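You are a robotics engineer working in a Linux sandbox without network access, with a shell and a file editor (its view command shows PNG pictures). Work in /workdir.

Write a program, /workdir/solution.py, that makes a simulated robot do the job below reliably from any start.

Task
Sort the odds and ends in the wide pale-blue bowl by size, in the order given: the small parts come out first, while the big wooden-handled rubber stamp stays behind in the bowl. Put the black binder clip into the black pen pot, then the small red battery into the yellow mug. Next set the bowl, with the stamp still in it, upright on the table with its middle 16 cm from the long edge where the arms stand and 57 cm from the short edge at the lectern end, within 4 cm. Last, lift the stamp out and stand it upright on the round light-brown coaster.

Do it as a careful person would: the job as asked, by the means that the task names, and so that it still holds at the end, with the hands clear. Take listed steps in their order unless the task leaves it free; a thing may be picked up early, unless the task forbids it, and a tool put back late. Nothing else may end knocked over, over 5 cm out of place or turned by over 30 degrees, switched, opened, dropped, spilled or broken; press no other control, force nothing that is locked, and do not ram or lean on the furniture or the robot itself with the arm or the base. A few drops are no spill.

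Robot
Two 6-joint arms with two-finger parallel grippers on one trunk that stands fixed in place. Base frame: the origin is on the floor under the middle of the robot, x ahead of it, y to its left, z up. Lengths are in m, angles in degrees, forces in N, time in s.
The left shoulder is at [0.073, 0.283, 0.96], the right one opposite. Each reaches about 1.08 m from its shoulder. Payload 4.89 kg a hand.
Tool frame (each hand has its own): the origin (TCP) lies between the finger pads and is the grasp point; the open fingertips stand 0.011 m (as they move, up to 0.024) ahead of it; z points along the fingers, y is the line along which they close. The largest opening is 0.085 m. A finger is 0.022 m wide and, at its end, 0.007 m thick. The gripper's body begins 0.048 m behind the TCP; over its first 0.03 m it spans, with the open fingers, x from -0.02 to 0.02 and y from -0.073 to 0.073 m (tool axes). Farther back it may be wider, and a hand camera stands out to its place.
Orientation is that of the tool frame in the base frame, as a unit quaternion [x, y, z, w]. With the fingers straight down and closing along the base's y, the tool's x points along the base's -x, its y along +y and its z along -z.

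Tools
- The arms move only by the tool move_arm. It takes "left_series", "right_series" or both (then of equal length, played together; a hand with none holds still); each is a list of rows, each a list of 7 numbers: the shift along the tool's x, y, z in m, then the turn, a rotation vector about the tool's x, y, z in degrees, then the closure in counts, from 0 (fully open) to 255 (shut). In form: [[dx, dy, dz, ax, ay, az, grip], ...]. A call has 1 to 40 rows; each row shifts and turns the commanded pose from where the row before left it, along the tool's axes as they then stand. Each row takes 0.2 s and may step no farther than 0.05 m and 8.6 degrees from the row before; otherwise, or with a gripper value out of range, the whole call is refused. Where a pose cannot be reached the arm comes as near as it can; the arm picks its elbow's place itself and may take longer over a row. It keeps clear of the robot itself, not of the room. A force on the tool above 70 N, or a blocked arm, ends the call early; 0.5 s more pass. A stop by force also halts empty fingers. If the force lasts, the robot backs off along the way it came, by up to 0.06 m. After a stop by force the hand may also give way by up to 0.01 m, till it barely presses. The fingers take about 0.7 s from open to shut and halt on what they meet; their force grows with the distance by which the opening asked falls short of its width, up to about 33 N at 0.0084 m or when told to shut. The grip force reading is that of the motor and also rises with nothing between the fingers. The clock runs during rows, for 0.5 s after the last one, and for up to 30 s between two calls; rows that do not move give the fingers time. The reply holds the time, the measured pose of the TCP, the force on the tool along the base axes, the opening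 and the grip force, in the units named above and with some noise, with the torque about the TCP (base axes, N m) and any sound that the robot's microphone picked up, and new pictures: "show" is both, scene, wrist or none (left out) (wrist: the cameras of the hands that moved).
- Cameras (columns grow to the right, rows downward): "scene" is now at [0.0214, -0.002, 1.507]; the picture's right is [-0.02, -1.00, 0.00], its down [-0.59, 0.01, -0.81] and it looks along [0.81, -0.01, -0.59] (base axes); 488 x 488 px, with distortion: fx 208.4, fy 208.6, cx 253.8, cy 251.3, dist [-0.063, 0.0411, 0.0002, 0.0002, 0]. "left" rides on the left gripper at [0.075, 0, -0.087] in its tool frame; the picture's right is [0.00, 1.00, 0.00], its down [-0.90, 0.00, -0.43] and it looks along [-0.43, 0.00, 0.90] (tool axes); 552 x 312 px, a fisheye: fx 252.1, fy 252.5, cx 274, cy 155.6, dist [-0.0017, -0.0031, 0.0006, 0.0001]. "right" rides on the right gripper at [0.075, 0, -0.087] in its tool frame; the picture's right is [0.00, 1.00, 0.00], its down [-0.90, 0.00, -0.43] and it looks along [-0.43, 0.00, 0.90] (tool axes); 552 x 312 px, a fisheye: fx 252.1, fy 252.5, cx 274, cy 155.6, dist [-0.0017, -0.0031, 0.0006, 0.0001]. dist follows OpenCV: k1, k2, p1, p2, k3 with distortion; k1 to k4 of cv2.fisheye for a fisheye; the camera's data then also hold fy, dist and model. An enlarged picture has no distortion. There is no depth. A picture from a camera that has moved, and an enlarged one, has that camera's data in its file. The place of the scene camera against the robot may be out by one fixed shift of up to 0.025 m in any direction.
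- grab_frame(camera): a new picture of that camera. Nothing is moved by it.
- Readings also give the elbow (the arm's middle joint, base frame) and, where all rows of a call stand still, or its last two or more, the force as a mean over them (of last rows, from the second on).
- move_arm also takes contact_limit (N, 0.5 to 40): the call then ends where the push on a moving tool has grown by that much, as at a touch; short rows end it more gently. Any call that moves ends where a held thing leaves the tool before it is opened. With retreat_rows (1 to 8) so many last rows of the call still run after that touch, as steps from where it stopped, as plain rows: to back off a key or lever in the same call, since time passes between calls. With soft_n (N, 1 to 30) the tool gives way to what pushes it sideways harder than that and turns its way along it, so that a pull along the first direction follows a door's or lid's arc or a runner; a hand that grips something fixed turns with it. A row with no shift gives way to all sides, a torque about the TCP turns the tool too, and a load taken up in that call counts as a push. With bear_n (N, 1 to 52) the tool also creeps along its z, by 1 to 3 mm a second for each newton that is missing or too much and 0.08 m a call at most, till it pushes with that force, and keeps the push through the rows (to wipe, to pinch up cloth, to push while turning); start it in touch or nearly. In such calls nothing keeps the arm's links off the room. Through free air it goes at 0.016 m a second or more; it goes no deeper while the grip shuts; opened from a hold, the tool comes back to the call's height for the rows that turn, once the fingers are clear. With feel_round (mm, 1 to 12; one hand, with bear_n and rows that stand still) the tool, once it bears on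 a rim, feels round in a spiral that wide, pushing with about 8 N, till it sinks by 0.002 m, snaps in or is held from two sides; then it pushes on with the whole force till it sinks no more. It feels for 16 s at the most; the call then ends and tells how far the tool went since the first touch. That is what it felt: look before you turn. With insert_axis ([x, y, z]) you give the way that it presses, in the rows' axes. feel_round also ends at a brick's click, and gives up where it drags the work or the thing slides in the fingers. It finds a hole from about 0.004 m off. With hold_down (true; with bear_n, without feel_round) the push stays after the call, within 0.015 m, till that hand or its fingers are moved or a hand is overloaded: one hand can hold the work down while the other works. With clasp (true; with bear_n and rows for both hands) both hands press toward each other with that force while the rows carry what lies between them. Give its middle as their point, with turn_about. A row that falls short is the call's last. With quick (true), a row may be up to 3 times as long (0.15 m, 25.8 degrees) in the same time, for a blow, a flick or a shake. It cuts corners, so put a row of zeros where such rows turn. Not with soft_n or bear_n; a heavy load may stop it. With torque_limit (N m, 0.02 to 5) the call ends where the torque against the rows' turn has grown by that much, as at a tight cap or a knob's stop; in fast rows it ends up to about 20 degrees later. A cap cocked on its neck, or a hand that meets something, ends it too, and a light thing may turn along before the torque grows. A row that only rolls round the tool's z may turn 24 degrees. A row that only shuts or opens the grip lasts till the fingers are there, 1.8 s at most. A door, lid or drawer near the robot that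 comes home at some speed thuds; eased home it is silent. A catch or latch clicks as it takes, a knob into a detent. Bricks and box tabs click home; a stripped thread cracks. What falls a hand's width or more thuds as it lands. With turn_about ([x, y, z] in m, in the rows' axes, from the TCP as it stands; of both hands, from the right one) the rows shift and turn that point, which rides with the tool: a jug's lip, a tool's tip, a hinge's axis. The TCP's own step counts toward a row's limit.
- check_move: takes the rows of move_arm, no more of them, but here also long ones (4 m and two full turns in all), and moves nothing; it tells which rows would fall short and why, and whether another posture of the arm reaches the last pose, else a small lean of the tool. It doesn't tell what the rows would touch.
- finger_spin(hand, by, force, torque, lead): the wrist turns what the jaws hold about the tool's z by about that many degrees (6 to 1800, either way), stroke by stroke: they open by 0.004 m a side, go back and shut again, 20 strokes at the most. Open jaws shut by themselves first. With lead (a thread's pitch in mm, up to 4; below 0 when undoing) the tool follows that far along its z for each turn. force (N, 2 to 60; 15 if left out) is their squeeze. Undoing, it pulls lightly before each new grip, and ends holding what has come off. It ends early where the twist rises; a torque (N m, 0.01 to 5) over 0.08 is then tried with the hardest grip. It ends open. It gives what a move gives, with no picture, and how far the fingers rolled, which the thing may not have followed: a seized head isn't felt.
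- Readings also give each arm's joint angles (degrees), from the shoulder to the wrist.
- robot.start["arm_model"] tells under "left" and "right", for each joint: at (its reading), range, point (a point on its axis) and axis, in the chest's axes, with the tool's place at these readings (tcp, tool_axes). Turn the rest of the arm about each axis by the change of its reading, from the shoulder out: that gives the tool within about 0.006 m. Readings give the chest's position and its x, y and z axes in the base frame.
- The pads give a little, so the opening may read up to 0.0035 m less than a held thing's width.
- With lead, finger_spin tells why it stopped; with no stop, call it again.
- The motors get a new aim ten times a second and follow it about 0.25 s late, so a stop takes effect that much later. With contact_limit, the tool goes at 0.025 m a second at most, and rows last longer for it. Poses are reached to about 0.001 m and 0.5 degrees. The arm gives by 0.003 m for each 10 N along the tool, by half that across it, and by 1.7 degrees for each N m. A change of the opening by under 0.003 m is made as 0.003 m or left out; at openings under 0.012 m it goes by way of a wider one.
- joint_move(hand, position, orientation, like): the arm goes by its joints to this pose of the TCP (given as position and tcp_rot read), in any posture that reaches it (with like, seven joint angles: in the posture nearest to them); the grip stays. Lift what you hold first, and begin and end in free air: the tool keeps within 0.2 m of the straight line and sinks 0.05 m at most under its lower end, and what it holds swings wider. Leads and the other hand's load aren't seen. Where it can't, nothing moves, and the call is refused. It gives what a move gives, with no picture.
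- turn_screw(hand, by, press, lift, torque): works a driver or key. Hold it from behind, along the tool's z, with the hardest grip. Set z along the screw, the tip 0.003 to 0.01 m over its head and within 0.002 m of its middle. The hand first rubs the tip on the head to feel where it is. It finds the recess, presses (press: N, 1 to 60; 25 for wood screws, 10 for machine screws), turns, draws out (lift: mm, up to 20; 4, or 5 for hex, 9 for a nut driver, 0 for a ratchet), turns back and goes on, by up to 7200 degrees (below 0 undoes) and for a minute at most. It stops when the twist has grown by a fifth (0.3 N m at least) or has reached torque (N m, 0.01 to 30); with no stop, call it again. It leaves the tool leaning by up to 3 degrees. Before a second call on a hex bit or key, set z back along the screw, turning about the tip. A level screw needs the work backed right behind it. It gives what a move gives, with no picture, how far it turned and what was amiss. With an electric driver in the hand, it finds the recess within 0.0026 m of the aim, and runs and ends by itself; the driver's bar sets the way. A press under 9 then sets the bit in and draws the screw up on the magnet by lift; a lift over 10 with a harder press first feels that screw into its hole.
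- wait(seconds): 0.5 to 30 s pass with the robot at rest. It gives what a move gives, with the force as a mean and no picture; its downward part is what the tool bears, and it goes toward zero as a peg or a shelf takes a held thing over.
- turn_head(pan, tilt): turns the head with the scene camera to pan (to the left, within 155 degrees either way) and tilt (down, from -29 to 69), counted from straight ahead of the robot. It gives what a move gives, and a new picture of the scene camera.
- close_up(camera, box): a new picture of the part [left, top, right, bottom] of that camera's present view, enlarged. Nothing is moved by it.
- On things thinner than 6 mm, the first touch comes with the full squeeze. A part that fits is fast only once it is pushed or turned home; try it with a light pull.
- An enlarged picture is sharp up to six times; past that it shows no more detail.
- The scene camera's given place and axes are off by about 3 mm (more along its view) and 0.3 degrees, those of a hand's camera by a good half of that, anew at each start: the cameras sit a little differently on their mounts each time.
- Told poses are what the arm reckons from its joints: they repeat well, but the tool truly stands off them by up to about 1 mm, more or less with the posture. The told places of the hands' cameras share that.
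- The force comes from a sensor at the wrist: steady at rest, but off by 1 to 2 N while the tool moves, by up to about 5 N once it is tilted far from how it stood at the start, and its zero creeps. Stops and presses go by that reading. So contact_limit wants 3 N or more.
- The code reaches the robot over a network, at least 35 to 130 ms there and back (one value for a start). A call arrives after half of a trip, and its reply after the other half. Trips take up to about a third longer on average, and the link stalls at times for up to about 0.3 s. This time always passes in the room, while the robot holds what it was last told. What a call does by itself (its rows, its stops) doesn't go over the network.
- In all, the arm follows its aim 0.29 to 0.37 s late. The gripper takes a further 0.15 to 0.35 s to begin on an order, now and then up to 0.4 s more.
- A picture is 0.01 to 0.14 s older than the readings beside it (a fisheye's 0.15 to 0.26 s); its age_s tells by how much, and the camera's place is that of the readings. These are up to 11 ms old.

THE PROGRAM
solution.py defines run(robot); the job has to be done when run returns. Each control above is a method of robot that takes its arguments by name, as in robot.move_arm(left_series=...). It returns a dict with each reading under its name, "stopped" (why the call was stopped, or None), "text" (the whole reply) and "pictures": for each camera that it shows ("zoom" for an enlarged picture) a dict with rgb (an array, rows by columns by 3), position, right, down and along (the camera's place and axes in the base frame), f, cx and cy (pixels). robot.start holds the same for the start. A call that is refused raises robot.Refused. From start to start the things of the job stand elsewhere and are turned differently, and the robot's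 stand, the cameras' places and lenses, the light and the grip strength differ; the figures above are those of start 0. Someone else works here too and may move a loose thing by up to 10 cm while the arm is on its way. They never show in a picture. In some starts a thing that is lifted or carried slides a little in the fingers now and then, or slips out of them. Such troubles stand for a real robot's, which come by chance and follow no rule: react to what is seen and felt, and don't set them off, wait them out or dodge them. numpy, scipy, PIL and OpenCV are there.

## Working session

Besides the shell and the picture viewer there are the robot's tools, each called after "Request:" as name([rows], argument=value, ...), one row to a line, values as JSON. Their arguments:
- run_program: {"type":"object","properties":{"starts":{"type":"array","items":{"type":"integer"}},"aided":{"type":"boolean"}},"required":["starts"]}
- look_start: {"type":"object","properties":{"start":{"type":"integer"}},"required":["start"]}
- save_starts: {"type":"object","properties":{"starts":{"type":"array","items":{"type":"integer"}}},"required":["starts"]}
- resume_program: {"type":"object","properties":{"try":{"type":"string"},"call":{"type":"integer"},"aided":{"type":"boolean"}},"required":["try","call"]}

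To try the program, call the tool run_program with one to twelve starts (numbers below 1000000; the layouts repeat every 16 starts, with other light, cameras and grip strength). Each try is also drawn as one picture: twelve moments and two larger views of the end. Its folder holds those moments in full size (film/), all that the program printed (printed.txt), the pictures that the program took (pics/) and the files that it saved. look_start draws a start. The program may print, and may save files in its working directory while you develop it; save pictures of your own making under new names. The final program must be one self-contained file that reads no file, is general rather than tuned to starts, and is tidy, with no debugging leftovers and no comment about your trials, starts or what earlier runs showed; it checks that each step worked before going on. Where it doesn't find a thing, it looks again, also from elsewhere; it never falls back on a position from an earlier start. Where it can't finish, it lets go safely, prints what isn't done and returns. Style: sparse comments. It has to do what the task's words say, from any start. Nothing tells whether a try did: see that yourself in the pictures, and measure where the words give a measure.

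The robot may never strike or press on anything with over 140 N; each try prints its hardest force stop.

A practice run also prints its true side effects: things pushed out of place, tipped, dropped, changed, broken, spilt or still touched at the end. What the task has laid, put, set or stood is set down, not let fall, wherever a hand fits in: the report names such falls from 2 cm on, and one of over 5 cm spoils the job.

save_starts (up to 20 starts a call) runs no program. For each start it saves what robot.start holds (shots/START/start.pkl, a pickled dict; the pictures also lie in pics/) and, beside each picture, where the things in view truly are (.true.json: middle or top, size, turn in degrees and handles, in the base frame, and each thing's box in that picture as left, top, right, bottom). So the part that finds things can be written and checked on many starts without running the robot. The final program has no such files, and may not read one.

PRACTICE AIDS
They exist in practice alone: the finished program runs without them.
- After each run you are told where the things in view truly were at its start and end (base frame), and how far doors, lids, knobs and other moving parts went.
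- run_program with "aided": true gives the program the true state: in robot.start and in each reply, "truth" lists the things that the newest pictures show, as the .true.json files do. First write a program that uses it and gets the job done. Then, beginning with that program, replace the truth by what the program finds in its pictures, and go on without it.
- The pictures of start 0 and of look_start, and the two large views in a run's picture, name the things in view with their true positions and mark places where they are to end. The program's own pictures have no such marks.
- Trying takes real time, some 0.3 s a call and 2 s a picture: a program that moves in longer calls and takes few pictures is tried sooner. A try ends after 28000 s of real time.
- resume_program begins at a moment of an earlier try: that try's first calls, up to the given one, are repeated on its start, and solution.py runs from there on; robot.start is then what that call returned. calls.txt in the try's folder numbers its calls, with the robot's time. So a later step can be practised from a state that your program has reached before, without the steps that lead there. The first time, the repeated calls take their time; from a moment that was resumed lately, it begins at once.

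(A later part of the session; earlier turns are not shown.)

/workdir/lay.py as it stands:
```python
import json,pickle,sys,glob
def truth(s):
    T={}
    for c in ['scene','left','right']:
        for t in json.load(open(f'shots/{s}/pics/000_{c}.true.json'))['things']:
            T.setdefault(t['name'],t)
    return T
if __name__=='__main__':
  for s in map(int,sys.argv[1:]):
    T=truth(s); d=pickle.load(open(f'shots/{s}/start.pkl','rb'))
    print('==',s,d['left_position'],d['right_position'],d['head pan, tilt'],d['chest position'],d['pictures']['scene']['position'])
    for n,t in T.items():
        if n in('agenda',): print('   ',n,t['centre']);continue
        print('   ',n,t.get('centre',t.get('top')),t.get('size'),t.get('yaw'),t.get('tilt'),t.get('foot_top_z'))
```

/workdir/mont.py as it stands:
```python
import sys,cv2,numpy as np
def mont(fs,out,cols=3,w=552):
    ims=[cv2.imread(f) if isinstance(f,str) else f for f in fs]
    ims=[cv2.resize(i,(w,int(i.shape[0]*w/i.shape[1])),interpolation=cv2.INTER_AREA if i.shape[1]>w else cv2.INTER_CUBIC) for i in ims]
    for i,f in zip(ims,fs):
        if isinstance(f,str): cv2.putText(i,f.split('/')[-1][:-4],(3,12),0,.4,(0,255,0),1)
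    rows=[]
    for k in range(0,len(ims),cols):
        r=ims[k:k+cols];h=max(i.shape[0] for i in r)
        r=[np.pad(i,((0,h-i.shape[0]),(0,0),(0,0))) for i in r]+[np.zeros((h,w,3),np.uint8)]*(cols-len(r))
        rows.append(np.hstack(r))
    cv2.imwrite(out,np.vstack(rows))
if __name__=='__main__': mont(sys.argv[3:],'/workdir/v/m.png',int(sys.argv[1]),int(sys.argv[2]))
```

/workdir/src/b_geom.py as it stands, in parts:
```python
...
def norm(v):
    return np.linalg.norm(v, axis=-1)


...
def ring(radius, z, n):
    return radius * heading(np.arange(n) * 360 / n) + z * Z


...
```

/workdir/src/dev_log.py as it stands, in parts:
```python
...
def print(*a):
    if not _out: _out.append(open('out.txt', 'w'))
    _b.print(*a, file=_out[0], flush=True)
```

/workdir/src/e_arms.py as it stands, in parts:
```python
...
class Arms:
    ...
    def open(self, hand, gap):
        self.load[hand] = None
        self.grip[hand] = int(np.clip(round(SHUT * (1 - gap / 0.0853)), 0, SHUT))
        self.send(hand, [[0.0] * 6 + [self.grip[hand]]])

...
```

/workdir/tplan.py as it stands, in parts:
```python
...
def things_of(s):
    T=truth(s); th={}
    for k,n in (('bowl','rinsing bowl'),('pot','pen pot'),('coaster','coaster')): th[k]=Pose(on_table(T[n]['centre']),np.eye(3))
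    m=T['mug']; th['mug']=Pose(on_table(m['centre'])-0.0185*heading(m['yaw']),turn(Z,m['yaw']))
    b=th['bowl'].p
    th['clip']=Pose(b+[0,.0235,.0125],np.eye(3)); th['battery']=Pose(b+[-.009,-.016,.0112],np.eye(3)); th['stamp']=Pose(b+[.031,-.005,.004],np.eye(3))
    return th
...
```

Request:
run_program(starts=[7,8,9,10,11,12,13,14,15], aided=true)

```text
start 7: the program ran to its end; ended at 187 s after 101 calls; force stops 0; side effects: none; picture: runs/008_start7/film.png
truly, at the start (base frame, m): binder clip middle [0.8, 0.138, 0.762], turned -1.0 degrees; pen pot middle [0.82, 0.5, 0.799], turned -177.0 degrees; rechargeable cell middle [0.791, 0.084, 0.761], turned 0.0 degrees; mug middle [0.646, -0.073, 0.797], turned 50.0 degrees; rinsing bowl middle [0.8, 0.1, 0.783], turned 0.0 degrees; meeting table top [0.89, -0.143, 0.75], turned 0.0 degrees; rubber stamp middle [0.831, 0.095, 0.792], turned 0.0 degrees; coaster middle [0.991, 0.202, 0.753], turned -88.0 degrees; water glass middle [0.66, 0.53, 0.81], turned 0.0 degrees; tall glass middle [0.88, -0.15, 0.825], turned 0.0 degrees
truly, at the end (base frame, m): binder clip middle [0.816, 0.504, 0.762], turned 47.0 degrees; pen pot middle [0.82, 0.5, 0.799], turned -177.0 degrees; rechargeable cell middle [0.644, -0.084, 0.764], turned 31.0 degrees; mug middle [0.646, -0.073, 0.797], turned 50.0 degrees; rinsing bowl middle [0.689, 0.307, 0.783], turned 0.0 degrees; meeting table top [0.89, -0.143, 0.75], turned 0.0 degrees; rubber stamp middle [0.991, 0.204, 0.794], turned 119.0 degrees; coaster middle [0.991, 0.202, 0.753], turned -88.0 degrees; evaluation form middle [1.13, 0.21, 0.75], its own corners [[1.052, 0.312, 0.75], [1.06, 0.102, 0.75], [1.208, 0.108, 0.751], [1.2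, 0.318, 0.751]], 100% lying open; speech length dial middle [1.04, -0.002, 0.814], turned to 0.0 degrees (shut 0.0, open 180.0); timing report middle [1.07, 0.435, 0.75], its own corners [[1.17, 0.354, 0.75], [1.18, 0.501, 0.75], [0.97, 0.516, 0.75], [0.96, 0.369, 0.75]], 100% lying open; speech timer middle [1.07, -0.09, 0.793], turned -90.0 degrees; start and stop key middle [1.04, -0.142, 0.808], slid to -0.0 (shut 0.0, open 0.002); tall glass middle [0.88, -0.15, 0.825], turned 0.0 degrees; water glass middle [0.66, 0.53, 0.81], turned 0.0 degrees; sugar sachet middle [0.815, 0.625, 0.752], turned -35.0 degrees
truly, parts that move: bell plunger slides from 0 (shut) to 6 (open) mm: -0 at the start, -0 to -0 on the way, -0 at the end; speech length dial turns from 0 (shut) to 180 (open) degrees: 0 at the start, 0 to 0 on the way, 0 at the end; start and stop key slides from 0 (shut) to 2 (open) mm: -0 at the start, -0 to -0 on the way, -0 at the end; timer power switch slides from 0 (shut) to 12 (open) mm: 0 at the start, 0 to 0 on the way, 0 at the end; reset key slides from 0 (shut) to 2 (open) mm: -0 at the start, -0 to -0 on the way, -0 at the end; phone stopwatch key slides from 0 (shut) to 1 (open) mm: -0 at the start, -0 to -0 on the way, -0 at the end

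start 8: the program ran to its end; ended at 186 s after 100 calls; force stops 0; side effects: none; picture: runs/008_start8/film.png
truly, at the start (base frame, m): binder clip middle [0.85, 0.138, 0.762], turned -1.0 degrees; pen pot middle [0.933, 0.262, 0.799], turned 176.0 degrees; rechargeable cell middle [0.841, 0.084, 0.761], turned 0.0 degrees; mug middle [0.749, -0.347, 0.797], turned -110.0 degrees; rinsing bowl middle [0.85, 0.1, 0.783], turned 0.0 degrees; meeting table top [0.94, -0.143, 0.75], turned 0.0 degrees; rubber stamp middle [0.881, 0.095, 0.792], turned 0.0 degrees; coaster middle [1.04, 0.105, 0.753], turned 0.0 degrees; water glass middle [0.71, 0.53, 0.81], turned 0.0 degrees
truly, at the end (base frame, m): binder clip middle [0.936, 0.263, 0.762], turned -53.0 degrees; pen pot middle [0.933, 0.26, 0.799], turned 176.0 degrees; rechargeable cell middle [0.759, -0.328, 0.764], turned -30.0 degrees; mug middle [0.749, -0.347, 0.797], turned -109.0 degrees; rinsing bowl middle [0.74, 0.306, 0.783], turned 6.0 degrees; meeting table top [0.94, -0.143, 0.75], turned 0.0 degrees; rubber stamp middle [1.039, 0.105, 0.794], turned 40.0 degrees; coaster middle [1.04, 0.105, 0.753], turned 0.0 degrees; speech length dial middle [1.09, -0.002, 0.814], turned to 0.0 degrees (shut 0.0, open 180.0); evaluation form middle [1.18, 0.21, 0.75], its own corners [[1.102, 0.312, 0.75], [1.11, 0.102, 0.75], [1.258, 0.108, 0.751], [1.25, 0.318, 0.751]], 100% lying open; speech timer middle [1.12, -0.09, 0.793], turned -90.0 degrees; tall glass middle [0.93, -0.15, 0.825], turned 0.0 degrees; start and stop key middle [1.09, -0.142, 0.808], slid to -0.0 (shut 0.0, open 0.002); timer power switch middle [1.041, -0.184, 0.775], slid to 0.0 (shut 0.0, open 0.012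); reset key middle [1.09, -0.188, 0.808], slid to -0.0 (shut 0.0, open 0.002); timing report middle [1.12, 0.435, 0.75], its own corners [[1.22, 0.354, 0.75], [1.23, 0.501, 0.75], [1.02, 0.516, 0.75], [1.01, 0.369, 0.75]], 100% lying open
truly, parts that move: speech length dial turns from 0 (shut) to 180 (open) degrees: 0 at the start, 0 to 0 on the way, 0 at the end; start and stop key slides from 0 (shut) to 2 (open) mm: -0 at the start, -0 to -0 on the way, -0 at the end; timer power switch slides from 0 (shut) to 12 (open) mm: 0 at the start, 0 to 0 on the way, 0 at the end; reset key slides from 0 (shut) to 2 (open) mm: -0 at the start, -0 to -0 on the way, -0 at the end; bell plunger slides from 0 (shut) to 6 (open) mm: -0 at the start, -0 to -0 on the way, -0 at the end

start 9: the program ran to its end; ended at 185 s after 101 calls; force stops 0; side effects: none; picture: runs/008_start9/film.png
truly, at the start (base frame, m): binder clip middle [0.85, 0.038, 0.762], turned -1.0 degrees; pen pot middle [0.952, 0.395, 0.799], turned -69.0 degrees; rechargeable cell middle [0.841, -0.016, 0.761], turned 0.0 degrees; mug middle [0.745, -0.168, 0.797], turned 115.0 degrees; rinsing bowl middle [0.85, 0.0, 0.783], turned 0.0 degrees; meeting table top [0.94, -0.243, 0.75], turned 0.0 degrees; rubber stamp middle [0.881, -0.005, 0.792], turned 0.0 degrees; coaster middle [0.94, 0.157, 0.753], turned 8.0 degrees; water glass middle [0.71, 0.43, 0.81], turned 0.0 degrees; agenda middle [0.71, 0.582, 0.75], its own corners [[0.612, 0.499, 0.751], [0.821, 0.517, 0.75], [0.808, 0.665, 0.75], [0.599, 0.647, 0.75]], 100% lying open; sugar sachet middle [0.865, 0.525, 0.752], turned -35.0 degrees; marker cap middle [0.754, 0.683, 0.76], turned -79.0 degrees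; mobile phone middle [0.655, 0.708, 0.755], turned 3.0 degrees; phone stopwatch key middle [0.716, 0.711, 0.761], slid to -0.0 (shut 0.0, open 0.001); felt marker middle [0.811, 0.693, 0.758], turned -79.0 degrees
truly, at the end (base frame, m): binder clip middle [0.948, 0.403, 0.762], turned 34.0 degrees; pen pot middle [0.951, 0.395, 0.799], turned -70.0 degrees; rechargeable cell middle [0.75, -0.184, 0.764], turned -33.0 degrees; mug middle [0.744, -0.168, 0.797], turned 115.0 degrees; rinsing bowl middle [0.74, 0.208, 0.783], turned -2.0 degrees; meeting table top [0.94, -0.243, 0.75], turned 0.0 degrees; rubber stamp middle [0.938, 0.156, 0.794], turned 120.0 degrees; coaster middle [0.94, 0.157, 0.753], turned 8.0 degrees; timing report middle [1.12, 0.335, 0.75], its own corners [[1.22, 0.254, 0.75], [1.23, 0.401, 0.75], [1.02, 0.416, 0.75], [1.01, 0.269, 0.75]], 100% lying open; water glass middle [0.71, 0.43, 0.81], turned 0.0 degrees; evaluation form middle [1.18, 0.11, 0.75], its own corners [[1.102, 0.212, 0.75], [1.11, 0.002, 0.75], [1.258, 0.008, 0.751], [1.25, 0.218, 0.751]], 100% lying open; sugar sachet middle [0.865, 0.525, 0.752], turned -35.0 degrees; speech length dial middle [1.09, -0.102, 0.814], turned to 0.0 degrees (shut 0.0, open 180.0); wooden gavel middle [0.946, 0.63, 0.786], turned 0.0 degrees
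truly, parts that move: phone stopwatch key slides from 0 (shut) to 1 (open) mm: -0 at the start, -0 to -0 on the way, -0 at the end; speech length dial turns from 0 (shut) to 180 (open) degrees: 0 at the start, 0 to 0 on the way, 0 at the end; timer power switch slides from 0 (shut) to 12 (open) mm: 0 at the start, 0 to 0 on the way, 0 at the end; start and stop key slides from 0 (shut) to 2 (open) mm: -0 at the start, -0 to -0 on the way, -0 at the end; reset key slides from 0 (shut) to 2 (open) mm: -0 at the start, -0 to -0 on the way, -0 at the end

start 10: the program ran to its end; ended at 181 s after 103 calls; force stops 0; side effects: none; picture: runs/008_start10/film.png
truly, at the start (base frame, m): binder clip middle [0.8, 0.088, 0.762], turned -1.0 degrees; pen pot middle [0.871, 0.413, 0.799], turned -19.0 degrees; rechargeable cell middle [0.791, 0.034, 0.761], turned 0.0 degrees; mug middle [0.654, -0.33, 0.797], turned 77.0 degrees; rinsing bowl middle [0.8, 0.05, 0.783], turned 0.0 degrees; meeting table top [0.89, -0.192, 0.75], turned 0.0 degrees; rubber stamp middle [0.831, 0.045, 0.792], turned 0.0 degrees; coaster middle [0.966, 0.086, 0.753], turned 0.0 degrees; water glass middle [0.66, 0.48, 0.81], turned 0.0 degrees
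truly, at the end (base frame, m): binder clip middle [0.867, 0.412, 0.762], turned 51.0 degrees; pen pot middle [0.871, 0.413, 0.799], turned -19.0 degrees; rechargeable cell middle [0.645, -0.345, 0.764], turned -32.0 degrees; mug middle [0.654, -0.33, 0.797], turned 77.0 degrees; rinsing bowl middle [0.692, 0.263, 0.783], turned -4.0 degrees; meeting table top [0.89, -0.192, 0.75], turned 0.0 degrees; rubber stamp middle [0.967, 0.087, 0.794], turned 120.0 degrees; coaster middle [0.966, 0.086, 0.753], turned 0.0 degrees; speech length dial middle [1.04, -0.052, 0.814], turned to 0.0 degrees (shut 0.0, open 180.0); evaluation form middle [1.13, 0.16, 0.75], its own corners [[1.052, 0.262, 0.75], [1.06, 0.052, 0.75], [1.208, 0.058, 0.751], [1.2, 0.268, 0.751]], 100% lying open; speech timer middle [1.07, -0.14, 0.793], turned -90.0 degrees; tall glass middle [0.88, -0.2, 0.825], turned 0.0 degrees; timing report middle [1.07, 0.385, 0.75], its own corners [[1.17, 0.304, 0.75], [1.18, 0.451, 0.75], [0.97, 0.466, 0.75], [0.96, 0.319, 0.75]], 100% lying open; start and stop key middle [1.04, -0.192, 0.808], slid to -0.0 (shut 0.0, open 0.002); timer power switch middle [0.991, -0.234, 0.775], slid to 0.0 (shut 0.0, open 0.012); reset key middle [1.04, -0.238, 0.808], slid to -0.0 (shut 0.0, open 0.002)
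truly, parts that move: speech length dial turns from 0 (shut) to 180 (open) degrees: 0 at the start, 0 to 0 on the way, 0 at the end; start and stop key slides from 0 (shut) to 2 (open) mm: -0 at the start, -0 to -0 on the way, -0 at the end; timer power switch slides from 0 (shut) to 12 (open) mm: 0 at the start, 0 to 0 on the way, 0 at the end; reset key slides from 0 (shut) to 2 (open) mm: -0 at the start, -0 to -0 on the way, -0 at the end

start 11: the program ran to its end; ended at 191 s after 103 calls; force stops 0; side effects: none; picture: runs/008_start11/film.png
truly, at the start (base frame, m): binder clip middle [0.8, 0.088, 0.762], turned -1.0 degrees; pen pot middle [0.864, 0.421, 0.799], turned -22.0 degrees; rechargeable cell middle [0.791, 0.034, 0.761], turned 0.0 degrees; mug middle [0.672, -0.12, 0.797], turned -11.0 degrees; rinsing bowl middle [0.8, 0.05, 0.783], turned 0.0 degrees; meeting table top [0.89, -0.192, 0.75], turned 0.0 degrees; rubber stamp middle [0.831, 0.045, 0.792], turned 0.0 degrees; coaster middle [0.987, 0.114, 0.753], turned 163.0 degrees; water glass middle [0.66, 0.48, 0.81], turned 0.0 degrees; tall glass middle [0.88, -0.2, 0.825], turned 0.0 degrees
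truly, at the end (base frame, m): binder clip middle [0.867, 0.424, 0.762], turned 15.0 degrees; pen pot middle [0.864, 0.421, 0.799], turned -22.0 degrees; rechargeable cell middle [0.64, -0.122, 0.764], turned -162.0 degrees; mug middle [0.672, -0.121, 0.797], turned -11.0 degrees; rinsing bowl middle [0.69, 0.259, 0.783], turned -4.0 degrees; meeting table top [0.89, -0.192, 0.75], turned 0.0 degrees; rubber stamp middle [0.988, 0.114, 0.794], turned 0.0 degrees; coaster middle [0.987, 0.114, 0.753], turned 163.0 degrees; speech length dial middle [1.04, -0.052, 0.814], turned to 0.0 degrees (shut 0.0, open 180.0); evaluation form middle [1.13, 0.16, 0.75], its own corners [[1.052, 0.262, 0.75], [1.06, 0.052, 0.75], [1.208, 0.058, 0.751], [1.2, 0.268, 0.751]], 100% lying open; timing report middle [1.07, 0.385, 0.75], its own corners [[1.17, 0.304, 0.75], [1.18, 0.451, 0.75], [0.97, 0.466, 0.75], [0.96, 0.319, 0.75]], 100% lying open; speech timer middle [1.07, -0.14, 0.793], turned -90.0 degrees; start and stop key middle [1.04, -0.192, 0.808], slid to -0.0 (shut 0.0, open 0.002); tall glass middle [0.88, -0.2, 0.825], turned 0.0 degrees; timer power switch middle [0.991, -0.234, 0.775], slid to 0.0 (shut 0.0, open 0.012); reset key middle [1.04, -0.238, 0.808], slid to -0.0 (shut 0.0, open 0.002)
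truly, parts that move: speech length dial turns from 0 (shut) to 180 (open) degrees: 0 at the start, 0 to 0 on the way, 0 at the end; start and stop key slides from 0 (shut) to 2 (open) mm: -0 at the start, -0 to -0 on the way, -0 at the end; timer power switch slides from 0 (shut) to 12 (open) mm: 0 at the start, 0 to 0 on the way, 0 at the end; reset key slides from 0 (shut) to 2 (open) mm: -0 at the start, -0 to -0 on the way, -0 at the end

start 12: the program ran to its end; ended at 182 s after 103 calls; force stops 0; side effects: none; picture: runs/008_start12/film.png
truly, at the start (base frame, m): binder clip middle [0.8, 0.088, 0.762], turned -1.0 degrees; pen pot middle [0.846, 0.479, 0.799], turned 35.0 degrees; rechargeable cell middle [0.791, 0.034, 0.761], turned 0.0 degrees; mug middle [0.743, -0.118, 0.797], turned 120.0 degrees; rinsing bowl middle [0.8, 0.05, 0.783], turned 0.0 degrees; meeting table top [0.89, -0.192, 0.75], turned 0.0 degrees; rubber stamp middle [0.831, 0.045, 0.792], turned 0.0 degrees; coaster middle [0.982, 0.14, 0.753], turned -126.0 degrees; tall glass middle [0.88, -0.2, 0.825], turned 0.0 degrees
truly, at the end (base frame, m): binder clip middle [0.836, 0.48, 0.762], turned 42.0 degrees; pen pot middle [0.846, 0.479, 0.799], turned 35.0 degrees; rechargeable cell middle [0.757, -0.131, 0.764], turned -33.0 degrees; mug middle [0.743, -0.118, 0.797], turned 120.0 degrees; rinsing bowl middle [0.689, 0.259, 0.783], turned -1.0 degrees; meeting table top [0.89, -0.192, 0.75], turned 0.0 degrees; rubber stamp middle [0.982, 0.14, 0.794], turned 130.0 degrees; coaster middle [0.982, 0.14, 0.753], turned -126.0 degrees; evaluation form middle [1.13, 0.16, 0.75], its own corners [[1.052, 0.262, 0.75], [1.06, 0.052,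 0.75], [1.208, 0.058, 0.751], [1.2, 0.268, 0.751]], 100% lying open; speech length dial middle [1.04, -0.052, 0.814], turned to 0.0 degrees (shut 0.0, open 180.0); timing report middle [1.07, 0.385, 0.75], its own corners [[1.17, 0.304, 0.75], [1.18, 0.451, 0.75], [0.97, 0.466, 0.75], [0.96, 0.319, 0.75]], 100% lying open; speech timer middle [1.07, -0.14, 0.793], turned -90.0 degrees; tall glass middle [0.88, -0.2, 0.825], turned 0.0 degrees; start and stop key middle [1.04, -0.192, 0.808], slid to -0.0 (shut 0.0, open 0.002); water glass middle [0.66, 0.48, 0.81], turned 0.0 degrees; timer power switch middle [0.991, -0.234, 0.775], slid to 0.0 (shut 0.0, open 0.012)
truly, parts that move: speech length dial turns from 0 (shut) to 180 (open) degrees: 0 at the start, 0 to 0 on the way, 0 at the end; start and stop key slides from 0 (shut) to 2 (open) mm: -0 at the start, -0 to -0 on the way, -0 at the end; timer power switch slides from 0 (shut) to 12 (open) mm: 0 at the start, 0 to 0 on the way, 0 at the end; reset key slides from 0 (shut) to 2 (open) mm: -0 at the start, -0 to -0 on the way, -0 at the end; phone stopwatch key slides from 0 (shut) to 1 (open) mm: -0 at the start, -0 to -0 on the way, -0 at the end

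start 13: the program ran to its end; ended at 182 s after 99 calls; force stops 0; side effects: none; picture: runs/008_start13/film.png
truly, at the start (base frame, m): binder clip middle [0.8, 0.088, 0.762], turned -1.0 degrees; pen pot middle [0.891, 0.395, 0.799], turned -112.0 degrees; rechargeable cell middle [0.791, 0.034, 0.761], turned 0.0 degrees; mug middle [0.732, -0.161, 0.797], turned 18.0 degrees; rinsing bowl middle [0.8, 0.05, 0.783], turned 0.0 degrees; meeting table top [0.89, -0.192, 0.75], turned 0.0 degrees; rubber stamp middle [0.831, 0.045, 0.792], turned 0.0 degrees; coaster middle [0.987, 0.168, 0.753], turned -97.0 degrees; water glass middle [0.66, 0.48, 0.81], turned 0.0 degrees; agenda middle [0.66, 0.632, 0.75], its own corners [[0.562, 0.549, 0.751], [0.771, 0.567, 0.75], [0.758, 0.715, 0.75], [0.549, 0.697, 0.75]], 100% lying open
truly, at the end (base frame, m): binder clip middle [0.885, 0.401, 0.775], turned 52.0 degrees; pen pot middle [0.892, 0.395, 0.799], turned -112.0 degrees; rechargeable cell middle [0.717, -0.17, 0.764], turned -30.0 degrees; mug middle [0.732, -0.162, 0.797], turned 18.0 degrees; rinsing bowl middle [0.691, 0.258, 0.783], turned -4.0 degrees; meeting table top [0.89, -0.192, 0.75], turned 0.0 degrees; rubber stamp middle [0.988, 0.167, 0.794], turned 130.0 degrees; coaster middle [0.987, 0.168, 0.753], turned -97.0 degrees; evaluation form middle [1.13, 0.16, 0.75], its own corners [[1.052, 0.262, 0.75], [1.06, 0.052, 0.75], [1.208, 0.058, 0.751], [1.2, 0.268, 0.751]], 100% lying open; timing report middle [1.07, 0.385, 0.75], its own corners [[1.17, 0.304, 0.75], [1.18, 0.451, 0.75], [0.97, 0.466, 0.75], [0.96, 0.319, 0.75]], 100% lying open; speech length dial middle [1.04, -0.052, 0.814], turned to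 0.0 degrees (shut 0.0, open 180.0); speech timer middle [1.07, -0.14, 0.793], turned -90.0 degrees; water glass middle [0.66, 0.48, 0.81], turned 0.0 degrees; start and stop key middle [1.04, -0.192, 0.808], slid to -0.0 (shut 0.0, open 0.002); tall glass middle [0.88, -0.2, 0.825], turned 0.0 degrees; sugar sachet middle [0.815, 0.575, 0.752], turned -35.0 degrees
truly, parts that move: speech length dial turns from 0 (shut) to 180 (open) degrees: 0 at the start, 0 to 0 on the way, 0 at the end; start and stop key slides from 0 (shut) to 2 (open) mm: -0 at the start, -0 to -0 on the way, -0 at the end; timer power switch slides from 0 (shut) to 12 (open) mm: 0 at the start, 0 to 0 on the way, 0 at the end; reset key slides from 0 (shut) to 2 (open) mm: -0 at the start, -0 to -0 on the way, -0 at the end

start 14: the program ran to its end; ended at 194 s after 101 calls; force stops 0; side effects: none; picture: runs/008_start14/film.png
truly, at the start (base frame, m): binder clip middle [0.85, 0.038, 0.762], turned -1.0 degrees; pen pot middle [0.822, 0.39, 0.799], turned 33.0 degrees; rechargeable cell middle [0.841, -0.016, 0.761], turned 0.0 degrees; mug middle [0.756, -0.377, 0.797], turned 97.0 degrees; rinsing bowl middle [0.85, 0.0, 0.783], turned 0.0 degrees; meeting table top [0.94, -0.243, 0.75], turned 0.0 degrees; rubber stamp middle [0.881, -0.005, 0.792], turned 0.0 degrees; coaster middle [0.982, 0.171, 0.753], turned -40.0 degrees; water glass middle [0.71, 0.43, 0.81], turned 0.0 degrees; tall glass middle [0.93, -0.25, 0.825], turned 0.0 degrees; agenda middle [0.71, 0.582, 0.75], its own corners [[0.612, 0.499, 0.751], [0.821, 0.517, 0.75], [0.808, 0.665, 0.75], [0.599, 0.647, 0.75]], 100% lying open
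truly, at the end (base frame, m): binder clip middle [0.815, 0.387, 0.762], turned 49.0 degrees; pen pot middle [0.822, 0.39, 0.799], turned 33.0 degrees; rechargeable cell middle [0.758, -0.397, 0.764], turned -30.0 degrees; mug middle [0.756, -0.377, 0.797], turned 97.0 degrees; rinsing bowl middle [0.74, 0.208, 0.783], turned -3.0 degrees; meeting table top [0.94, -0.243, 0.75], turned 0.0 degrees; rubber stamp middle [0.982, 0.171, 0.794], turned 120.0 degrees; coaster middle [0.982, 0.171, 0.753], turned -40.0 degrees; timing report middle [1.12, 0.335, 0.75], its own corners [[1.22, 0.254, 0.75], [1.23, 0.401, 0.75], [1.02, 0.416, 0.75], [1.01, 0.269, 0.75]], 100% lying open; evaluation form middle [1.18, 0.11, 0.75], its own corners [[1.102, 0.212, 0.75], [1.11, 0.002, 0.75], [1.258, 0.008, 0.751], [1.25, 0.218, 0.751]], 100% lying open; water glass middle [0.71, 0.43, 0.81], turned 0.0 degrees; speech length dial middle [1.09, -0.102, 0.814], turned to 0.0 degrees (shut 0.0, open 180.0); sugar sachet middle [0.865, 0.525, 0.752], turned -35.0 degrees; wooden gavel middle [0.946, 0.63, 0.786], turned 0.0 degrees
truly, parts that move: speech length dial turns from 0 (shut) to 180 (open) degrees: 0 at the start, 0 to 0 on the way, 0 at the end; timer power switch slides from 0 (shut) to 12 (open) mm: 0 at the start, 0 to 0 on the way, 0 at the end; start and stop key slides from 0 (shut) to 2 (open) mm: -0 at the start, -0 to -0 on the way, -0 at the end; reset key slides from 0 (shut) to 2 (open) mm: -0 at the start, -0 to -0 on the way, -0 at the end; phone stopwatch key slides from 0 (shut) to 1 (open) mm: -0 at the start, -0 to -0 on the way, -0 at the end

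start 15: the program ran to its end; ended at 180 s after 101 calls; force stops 0; side effects: none; picture: runs/008_start15/film.png
truly, at the start (base frame, m): binder clip middle [0.8, 0.088, 0.762], turned -1.0 degrees; pen pot middle [0.804, 0.435, 0.799], turned -146.0 degrees; rechargeable cell middle [0.791, 0.034, 0.761], turned 0.0 degrees; mug middle [0.581, -0.283, 0.797], turned -159.0 degrees; rinsing bowl middle [0.8, 0.05, 0.783], turned 0.0 degrees; meeting table top [0.89, -0.192, 0.75], turned 0.0 degrees; rubber stamp middle [0.831, 0.045, 0.792], turned 0.0 degrees; coaster middle [0.98, 0.197, 0.753], turned -59.0 degrees; water glass middle [0.66, 0.48, 0.81], turned 0.0 degrees
truly, at the end (base frame, m): binder clip middle [0.82, 0.416, 0.779], turned 39.0 degrees; pen pot middle [0.804, 0.435, 0.799], turned -146.0 degrees; rechargeable cell middle [0.597, -0.28, 0.764], turned -28.0 degrees; mug middle [0.581, -0.284, 0.797], turned -159.0 degrees; rinsing bowl middle [0.69, 0.259, 0.783], turned -4.0 degrees; meeting table top [0.89, -0.192, 0.75], turned 0.0 degrees; rubber stamp middle [0.981, 0.198, 0.794], turned 120.0 degrees; coaster middle [0.98, 0.197, 0.753], turned -59.0 degrees; timing report middle [1.07, 0.385, 0.75], its own corners [[1.17, 0.304, 0.75], [1.18, 0.451, 0.75], [0.97, 0.466, 0.75], [0.96, 0.319, 0.75]], 100% lying open; evaluation form middle [1.13, 0.16, 0.75], its own corners [[1.052, 0.262, 0.75], [1.06, 0.052, 0.75], [1.208, 0.058, 0.751], [1.2, 0.268, 0.751]], 100% lying open; speech length dial middle [1.04, -0.052, 0.814], turned to 0.0 degrees (shut 0.0, open 180.0); water glass middle [0.66, 0.48, 0.81], turned 0.0 degrees; sugar sachet middle [0.815, 0.575, 0.752], turned -35.0 degrees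; speech timer middle [1.07, -0.14, 0.793], turned -90.0 degrees
truly, parts that move: speech length dial turns from 0 (shut) to 180 (open) degrees: 0 at the start, 0 to 0 on the way, 0 at the end; start and stop key slides from 0 (shut) to 2 (open) mm: -0 at the start, -0 to -0 on the way, -0 at the end; timer power switch slides from 0 (shut) to 12 (open) mm: 0 at the start, 0 to 0 on the way, 0 at the end; reset key slides from 0 (shut) to 2 (open) mm: -0 at the start, -0 to -0 on the way, -0 at the end
```

```bash
cd /workdir; cat > ev.py <<'E'
import sys,re,numpy as np
for f in sys.argv[1:]:
    print('==',f); prev=None
    for l in open(f):
        if l.startswith('    held'):
            v=np.array([float(x) for x in re.search(r'\[(.*)\]',l).group(1).split()])
            if prev is not None and np.linalg.norm(v-prev)>2.6: print('   slide',name,v-prev,l.strip()[-24:])
            prev=v
        elif 'score' in l: prev=None; name=l.split()[0]
        elif 'moved' in l:
            m=re.findall(r'\[(.*?)\]',l)
            if len(m)<2 or np.linalg.norm(np.subtract(*[eval(x) for x in m[:2]]))>.012: print(l.rstrip()[:150])
        elif l.startswith(('LOST','   ~')): print(re.sub(r"'(name|size)': .*?[\]'],",'',l.rstrip())[:190])
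E
python3 ev.py $(ls -d runs/008*/out.txt)
```

```text
== runs/008_start10/out.txt
   ~ stopped 31 stopped in row 8 (left hand): the held thing left the tool; the commanded pose is now the measured one
   slide clip [-2. -4. 55.]  72.] 51.0 0 0.0212 49.7
   slide bowl [ 1.  0. 17.] 53.] -4.0 1 0.0029 129.0
== runs/008_start11/out.txt
== runs/008_start12/out.txt
== runs/008_start13/out.txt
== runs/008_start14/out.txt
== runs/008_start15/out.txt
== runs/008_start7/out.txt
== runs/008_start8/out.txt
   slide bowl [ 0.  1. -6.]  33.] 6.0 0 0.0029 135.7
== runs/008_start9/out.txt
```

```bash
cd /workdir
cat > data.py <<'E'
import pickle,glob,cv2,numpy as np
def load(run):
    out=[]
    with open(f'{run}/log.pkl','rb') as f:
        while True:
            try: out.append(pickle.load(f))
            except EOFError: break
    return out
def pic(rec,c=None):
    p=dict(rec['pics'][c] if c else list(rec['pics'].values())[0]); p['rgb']=cv2.imdecode(p.pop('png'),1); return p
RUNS=sorted(glob.glob('/workdir/runs/00[678]_start*'),key=lambda r:int(r.split('start')[1]))
def tagged(L,tag): return [r for r in L[1:] if r['pics'] and r['tag']==tag and r['call'] in('close_up','grab_frame','turn_head')]
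E
python3 - <<'E'
from data import *
from mont import mont
L=load(RUNS[5]); ims=[]
for r in L[1:]:
    if r['pics']:
        im=pic(r)['rgb'][:,:,::-1].copy(); im=cv2.resize(im,(240,int(240*im.shape[0]/im.shape[1])),interpolation=cv2.INTER_AREA); cv2.putText(im,r['tag'],(2,12),0,.45,(0,255,0)); ims.append(im)
mont(ims,'v/m.png',7,240)
E
```

```text
(no output)
```

View /workdir/v/m.png

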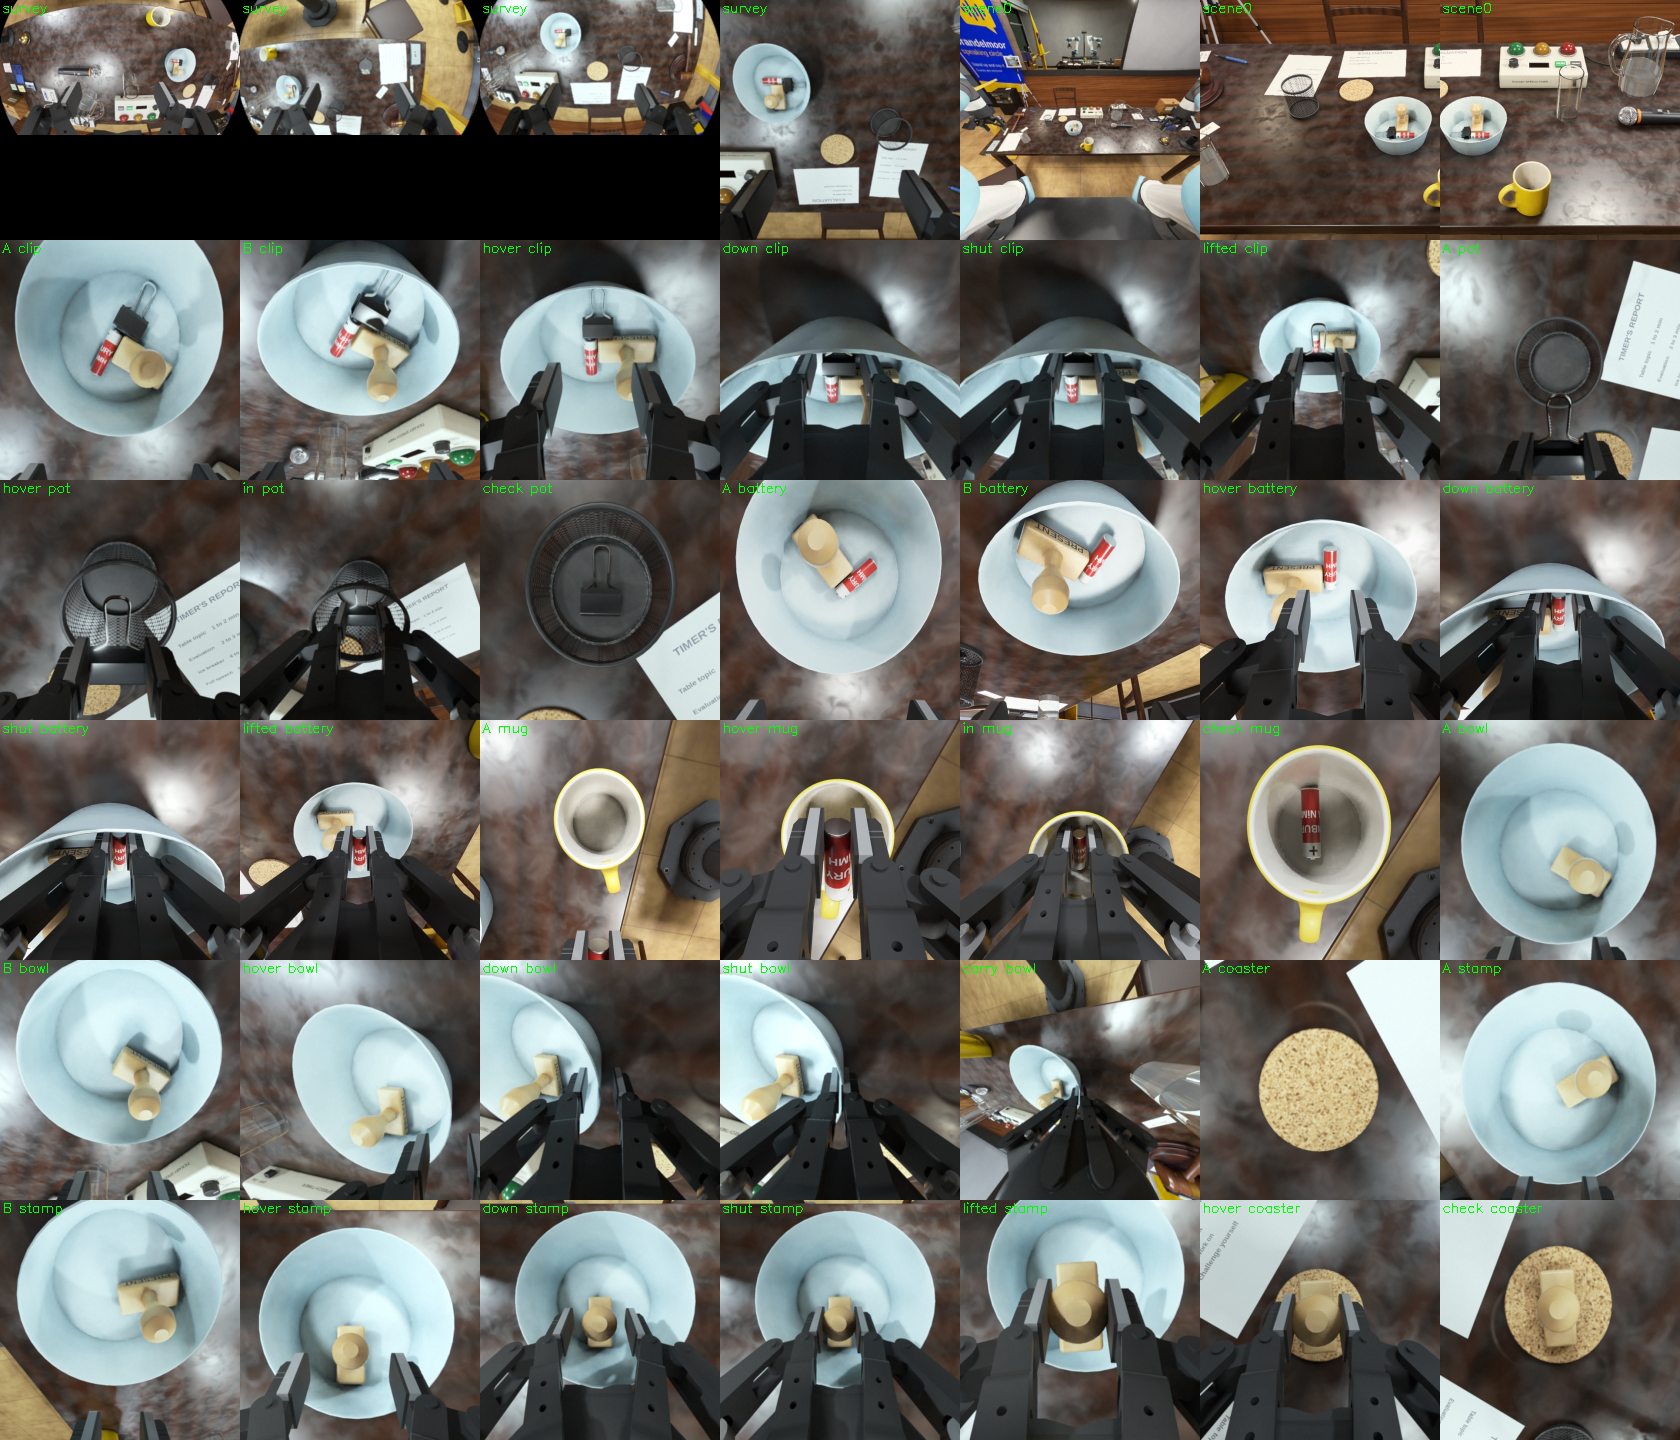

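```bash
cd /workdir; cat > cstat.py <<'E'
from data import *
for f in ['a_head','b_geom']: exec(open(f'src/{f}.py').read())
from tplan import things_of
def proj(c,P):
    d=P-c['position']; x,y,z=d@c['right'],d@c['down'],d@c['along']; r=np.hypot(x,y)
    k=np.arctan2(r,z)/r if c.get('model')=='fisheye' else 1/z
    return np.stack([c['cx']+c['f']*k*x,c['cy']+c['f']*k*y],-1)
S={}
def add(n,c,P):
    u=proj(c,np.array(P)).round().astype(int); h,w=c['rgb'].shape[:2]; u=u[(u[:,0]>=0)&(u[:,0]<w)&(u[:,1]>=0)&(u[:,1]<h)]
    if len(u): S.setdefault(n,[]).append(cv2.GaussianBlur(c['rgb'],(0,0),1)[u[:,1],u[:,0]].astype(float))
rs=np.random.RandomState(0)
def box(c,h,n=60): return np.array(c)+rs.uniform(-1,1,(n,3))*h
for s,run in enumerate(RUNS):
    L=load(run); th=things_of(s); b=th['bowl'].p
    for tag in('A clip','A battery'):
        c=pic(tagged(L,tag)[0])
        add('red',c,box(b+[-.009,-.034,.015],[.003,.003,0])); add('knob',c,box(b+[.031,-.005,.07],[.007,.007,0])); add('base',c,box(b+[.008,-.005,.02],[.004,.01,0]))
        add('bowl',c,b+ring(.07,.045,40)); add('table near',c,b+ring(.11,0.06,60))
        if tag=='A clip': add('clip',c,box(b+[0,.022,.018],[.011,.006,0]))
    c=pic(tagged(L,'A coaster')[0]); add('coaster',c,box(th['coaster'].p,[.03,.03,0])); add('table coaster',c,th['coaster'].p+ring(.06,0,60))
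    c=pic(tagged(L,'A pot')[0]); add('pot rim',c,th['pot'].p+ring(.039,.098,60)); add('pot floor',c,th['pot'].p+ring(.02,.004,60)); add('table pot',c,th['pot'].p+ring(.052,.098,60))
    c=pic(tagged(L,'A mug')[0]); add('mug in',c,th['mug'].p+ring(.03,.09,60))
    for r in tagged(L,'scene0')[1:]:
        c=pic(r); add('S mug',c,box(th['mug'].p+[-.035,0,.045],[0,.015,.02])); add('S bowl',c,box(b+[.07,0,.045],[0,.04,.005]))
    sv=[pic(r) for r in tagged(L,'survey')]
    add('V coaster',sv[2],box(th['coaster'].p,[.025,.025,0])); add('V bowl',sv[2],b+ring(.06,.064,40))
    T=L[0]['truth']['meeting table']['top']; x0=T[0]-.36;y0=T[1]+1.02
    add('V floor',sv[1],box([x0-.03,y0-.7,.75],[.015,.25,0])); add('V floor2',sv[1],box([x0+.12,y0+.03,.75],[.1,.015,0])); add('V table',sv[1],box([x0+.04,y0-.6,.75],[.025,.25,0]))
for n,v in S.items():
    v=np.vstack(v)+4; q=lambda x:np.percentile(x,[2,15,50,85,98]).round(2)
    print('%-14s'%n,'lum',np.percentile(v.mean(1),[2,15,50,85,98]).round(),'a',q(np.log(v[:,0]/v[:,1])),'b',q(np.log(v[:,1]/v[:,2])))
E
python3 cstat.py
```

```text
Traceback (most recent call last):
  File "/workdir/cstat.py", line 23, in <module>
    c=pic(tagged(L,'A mug')[0]); add('mug in',c,th['mug'].p+ring(.03,.09,60))
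          ~~~~~~~~~~~~~~~~~^^^
IndexError: list index out of range
```

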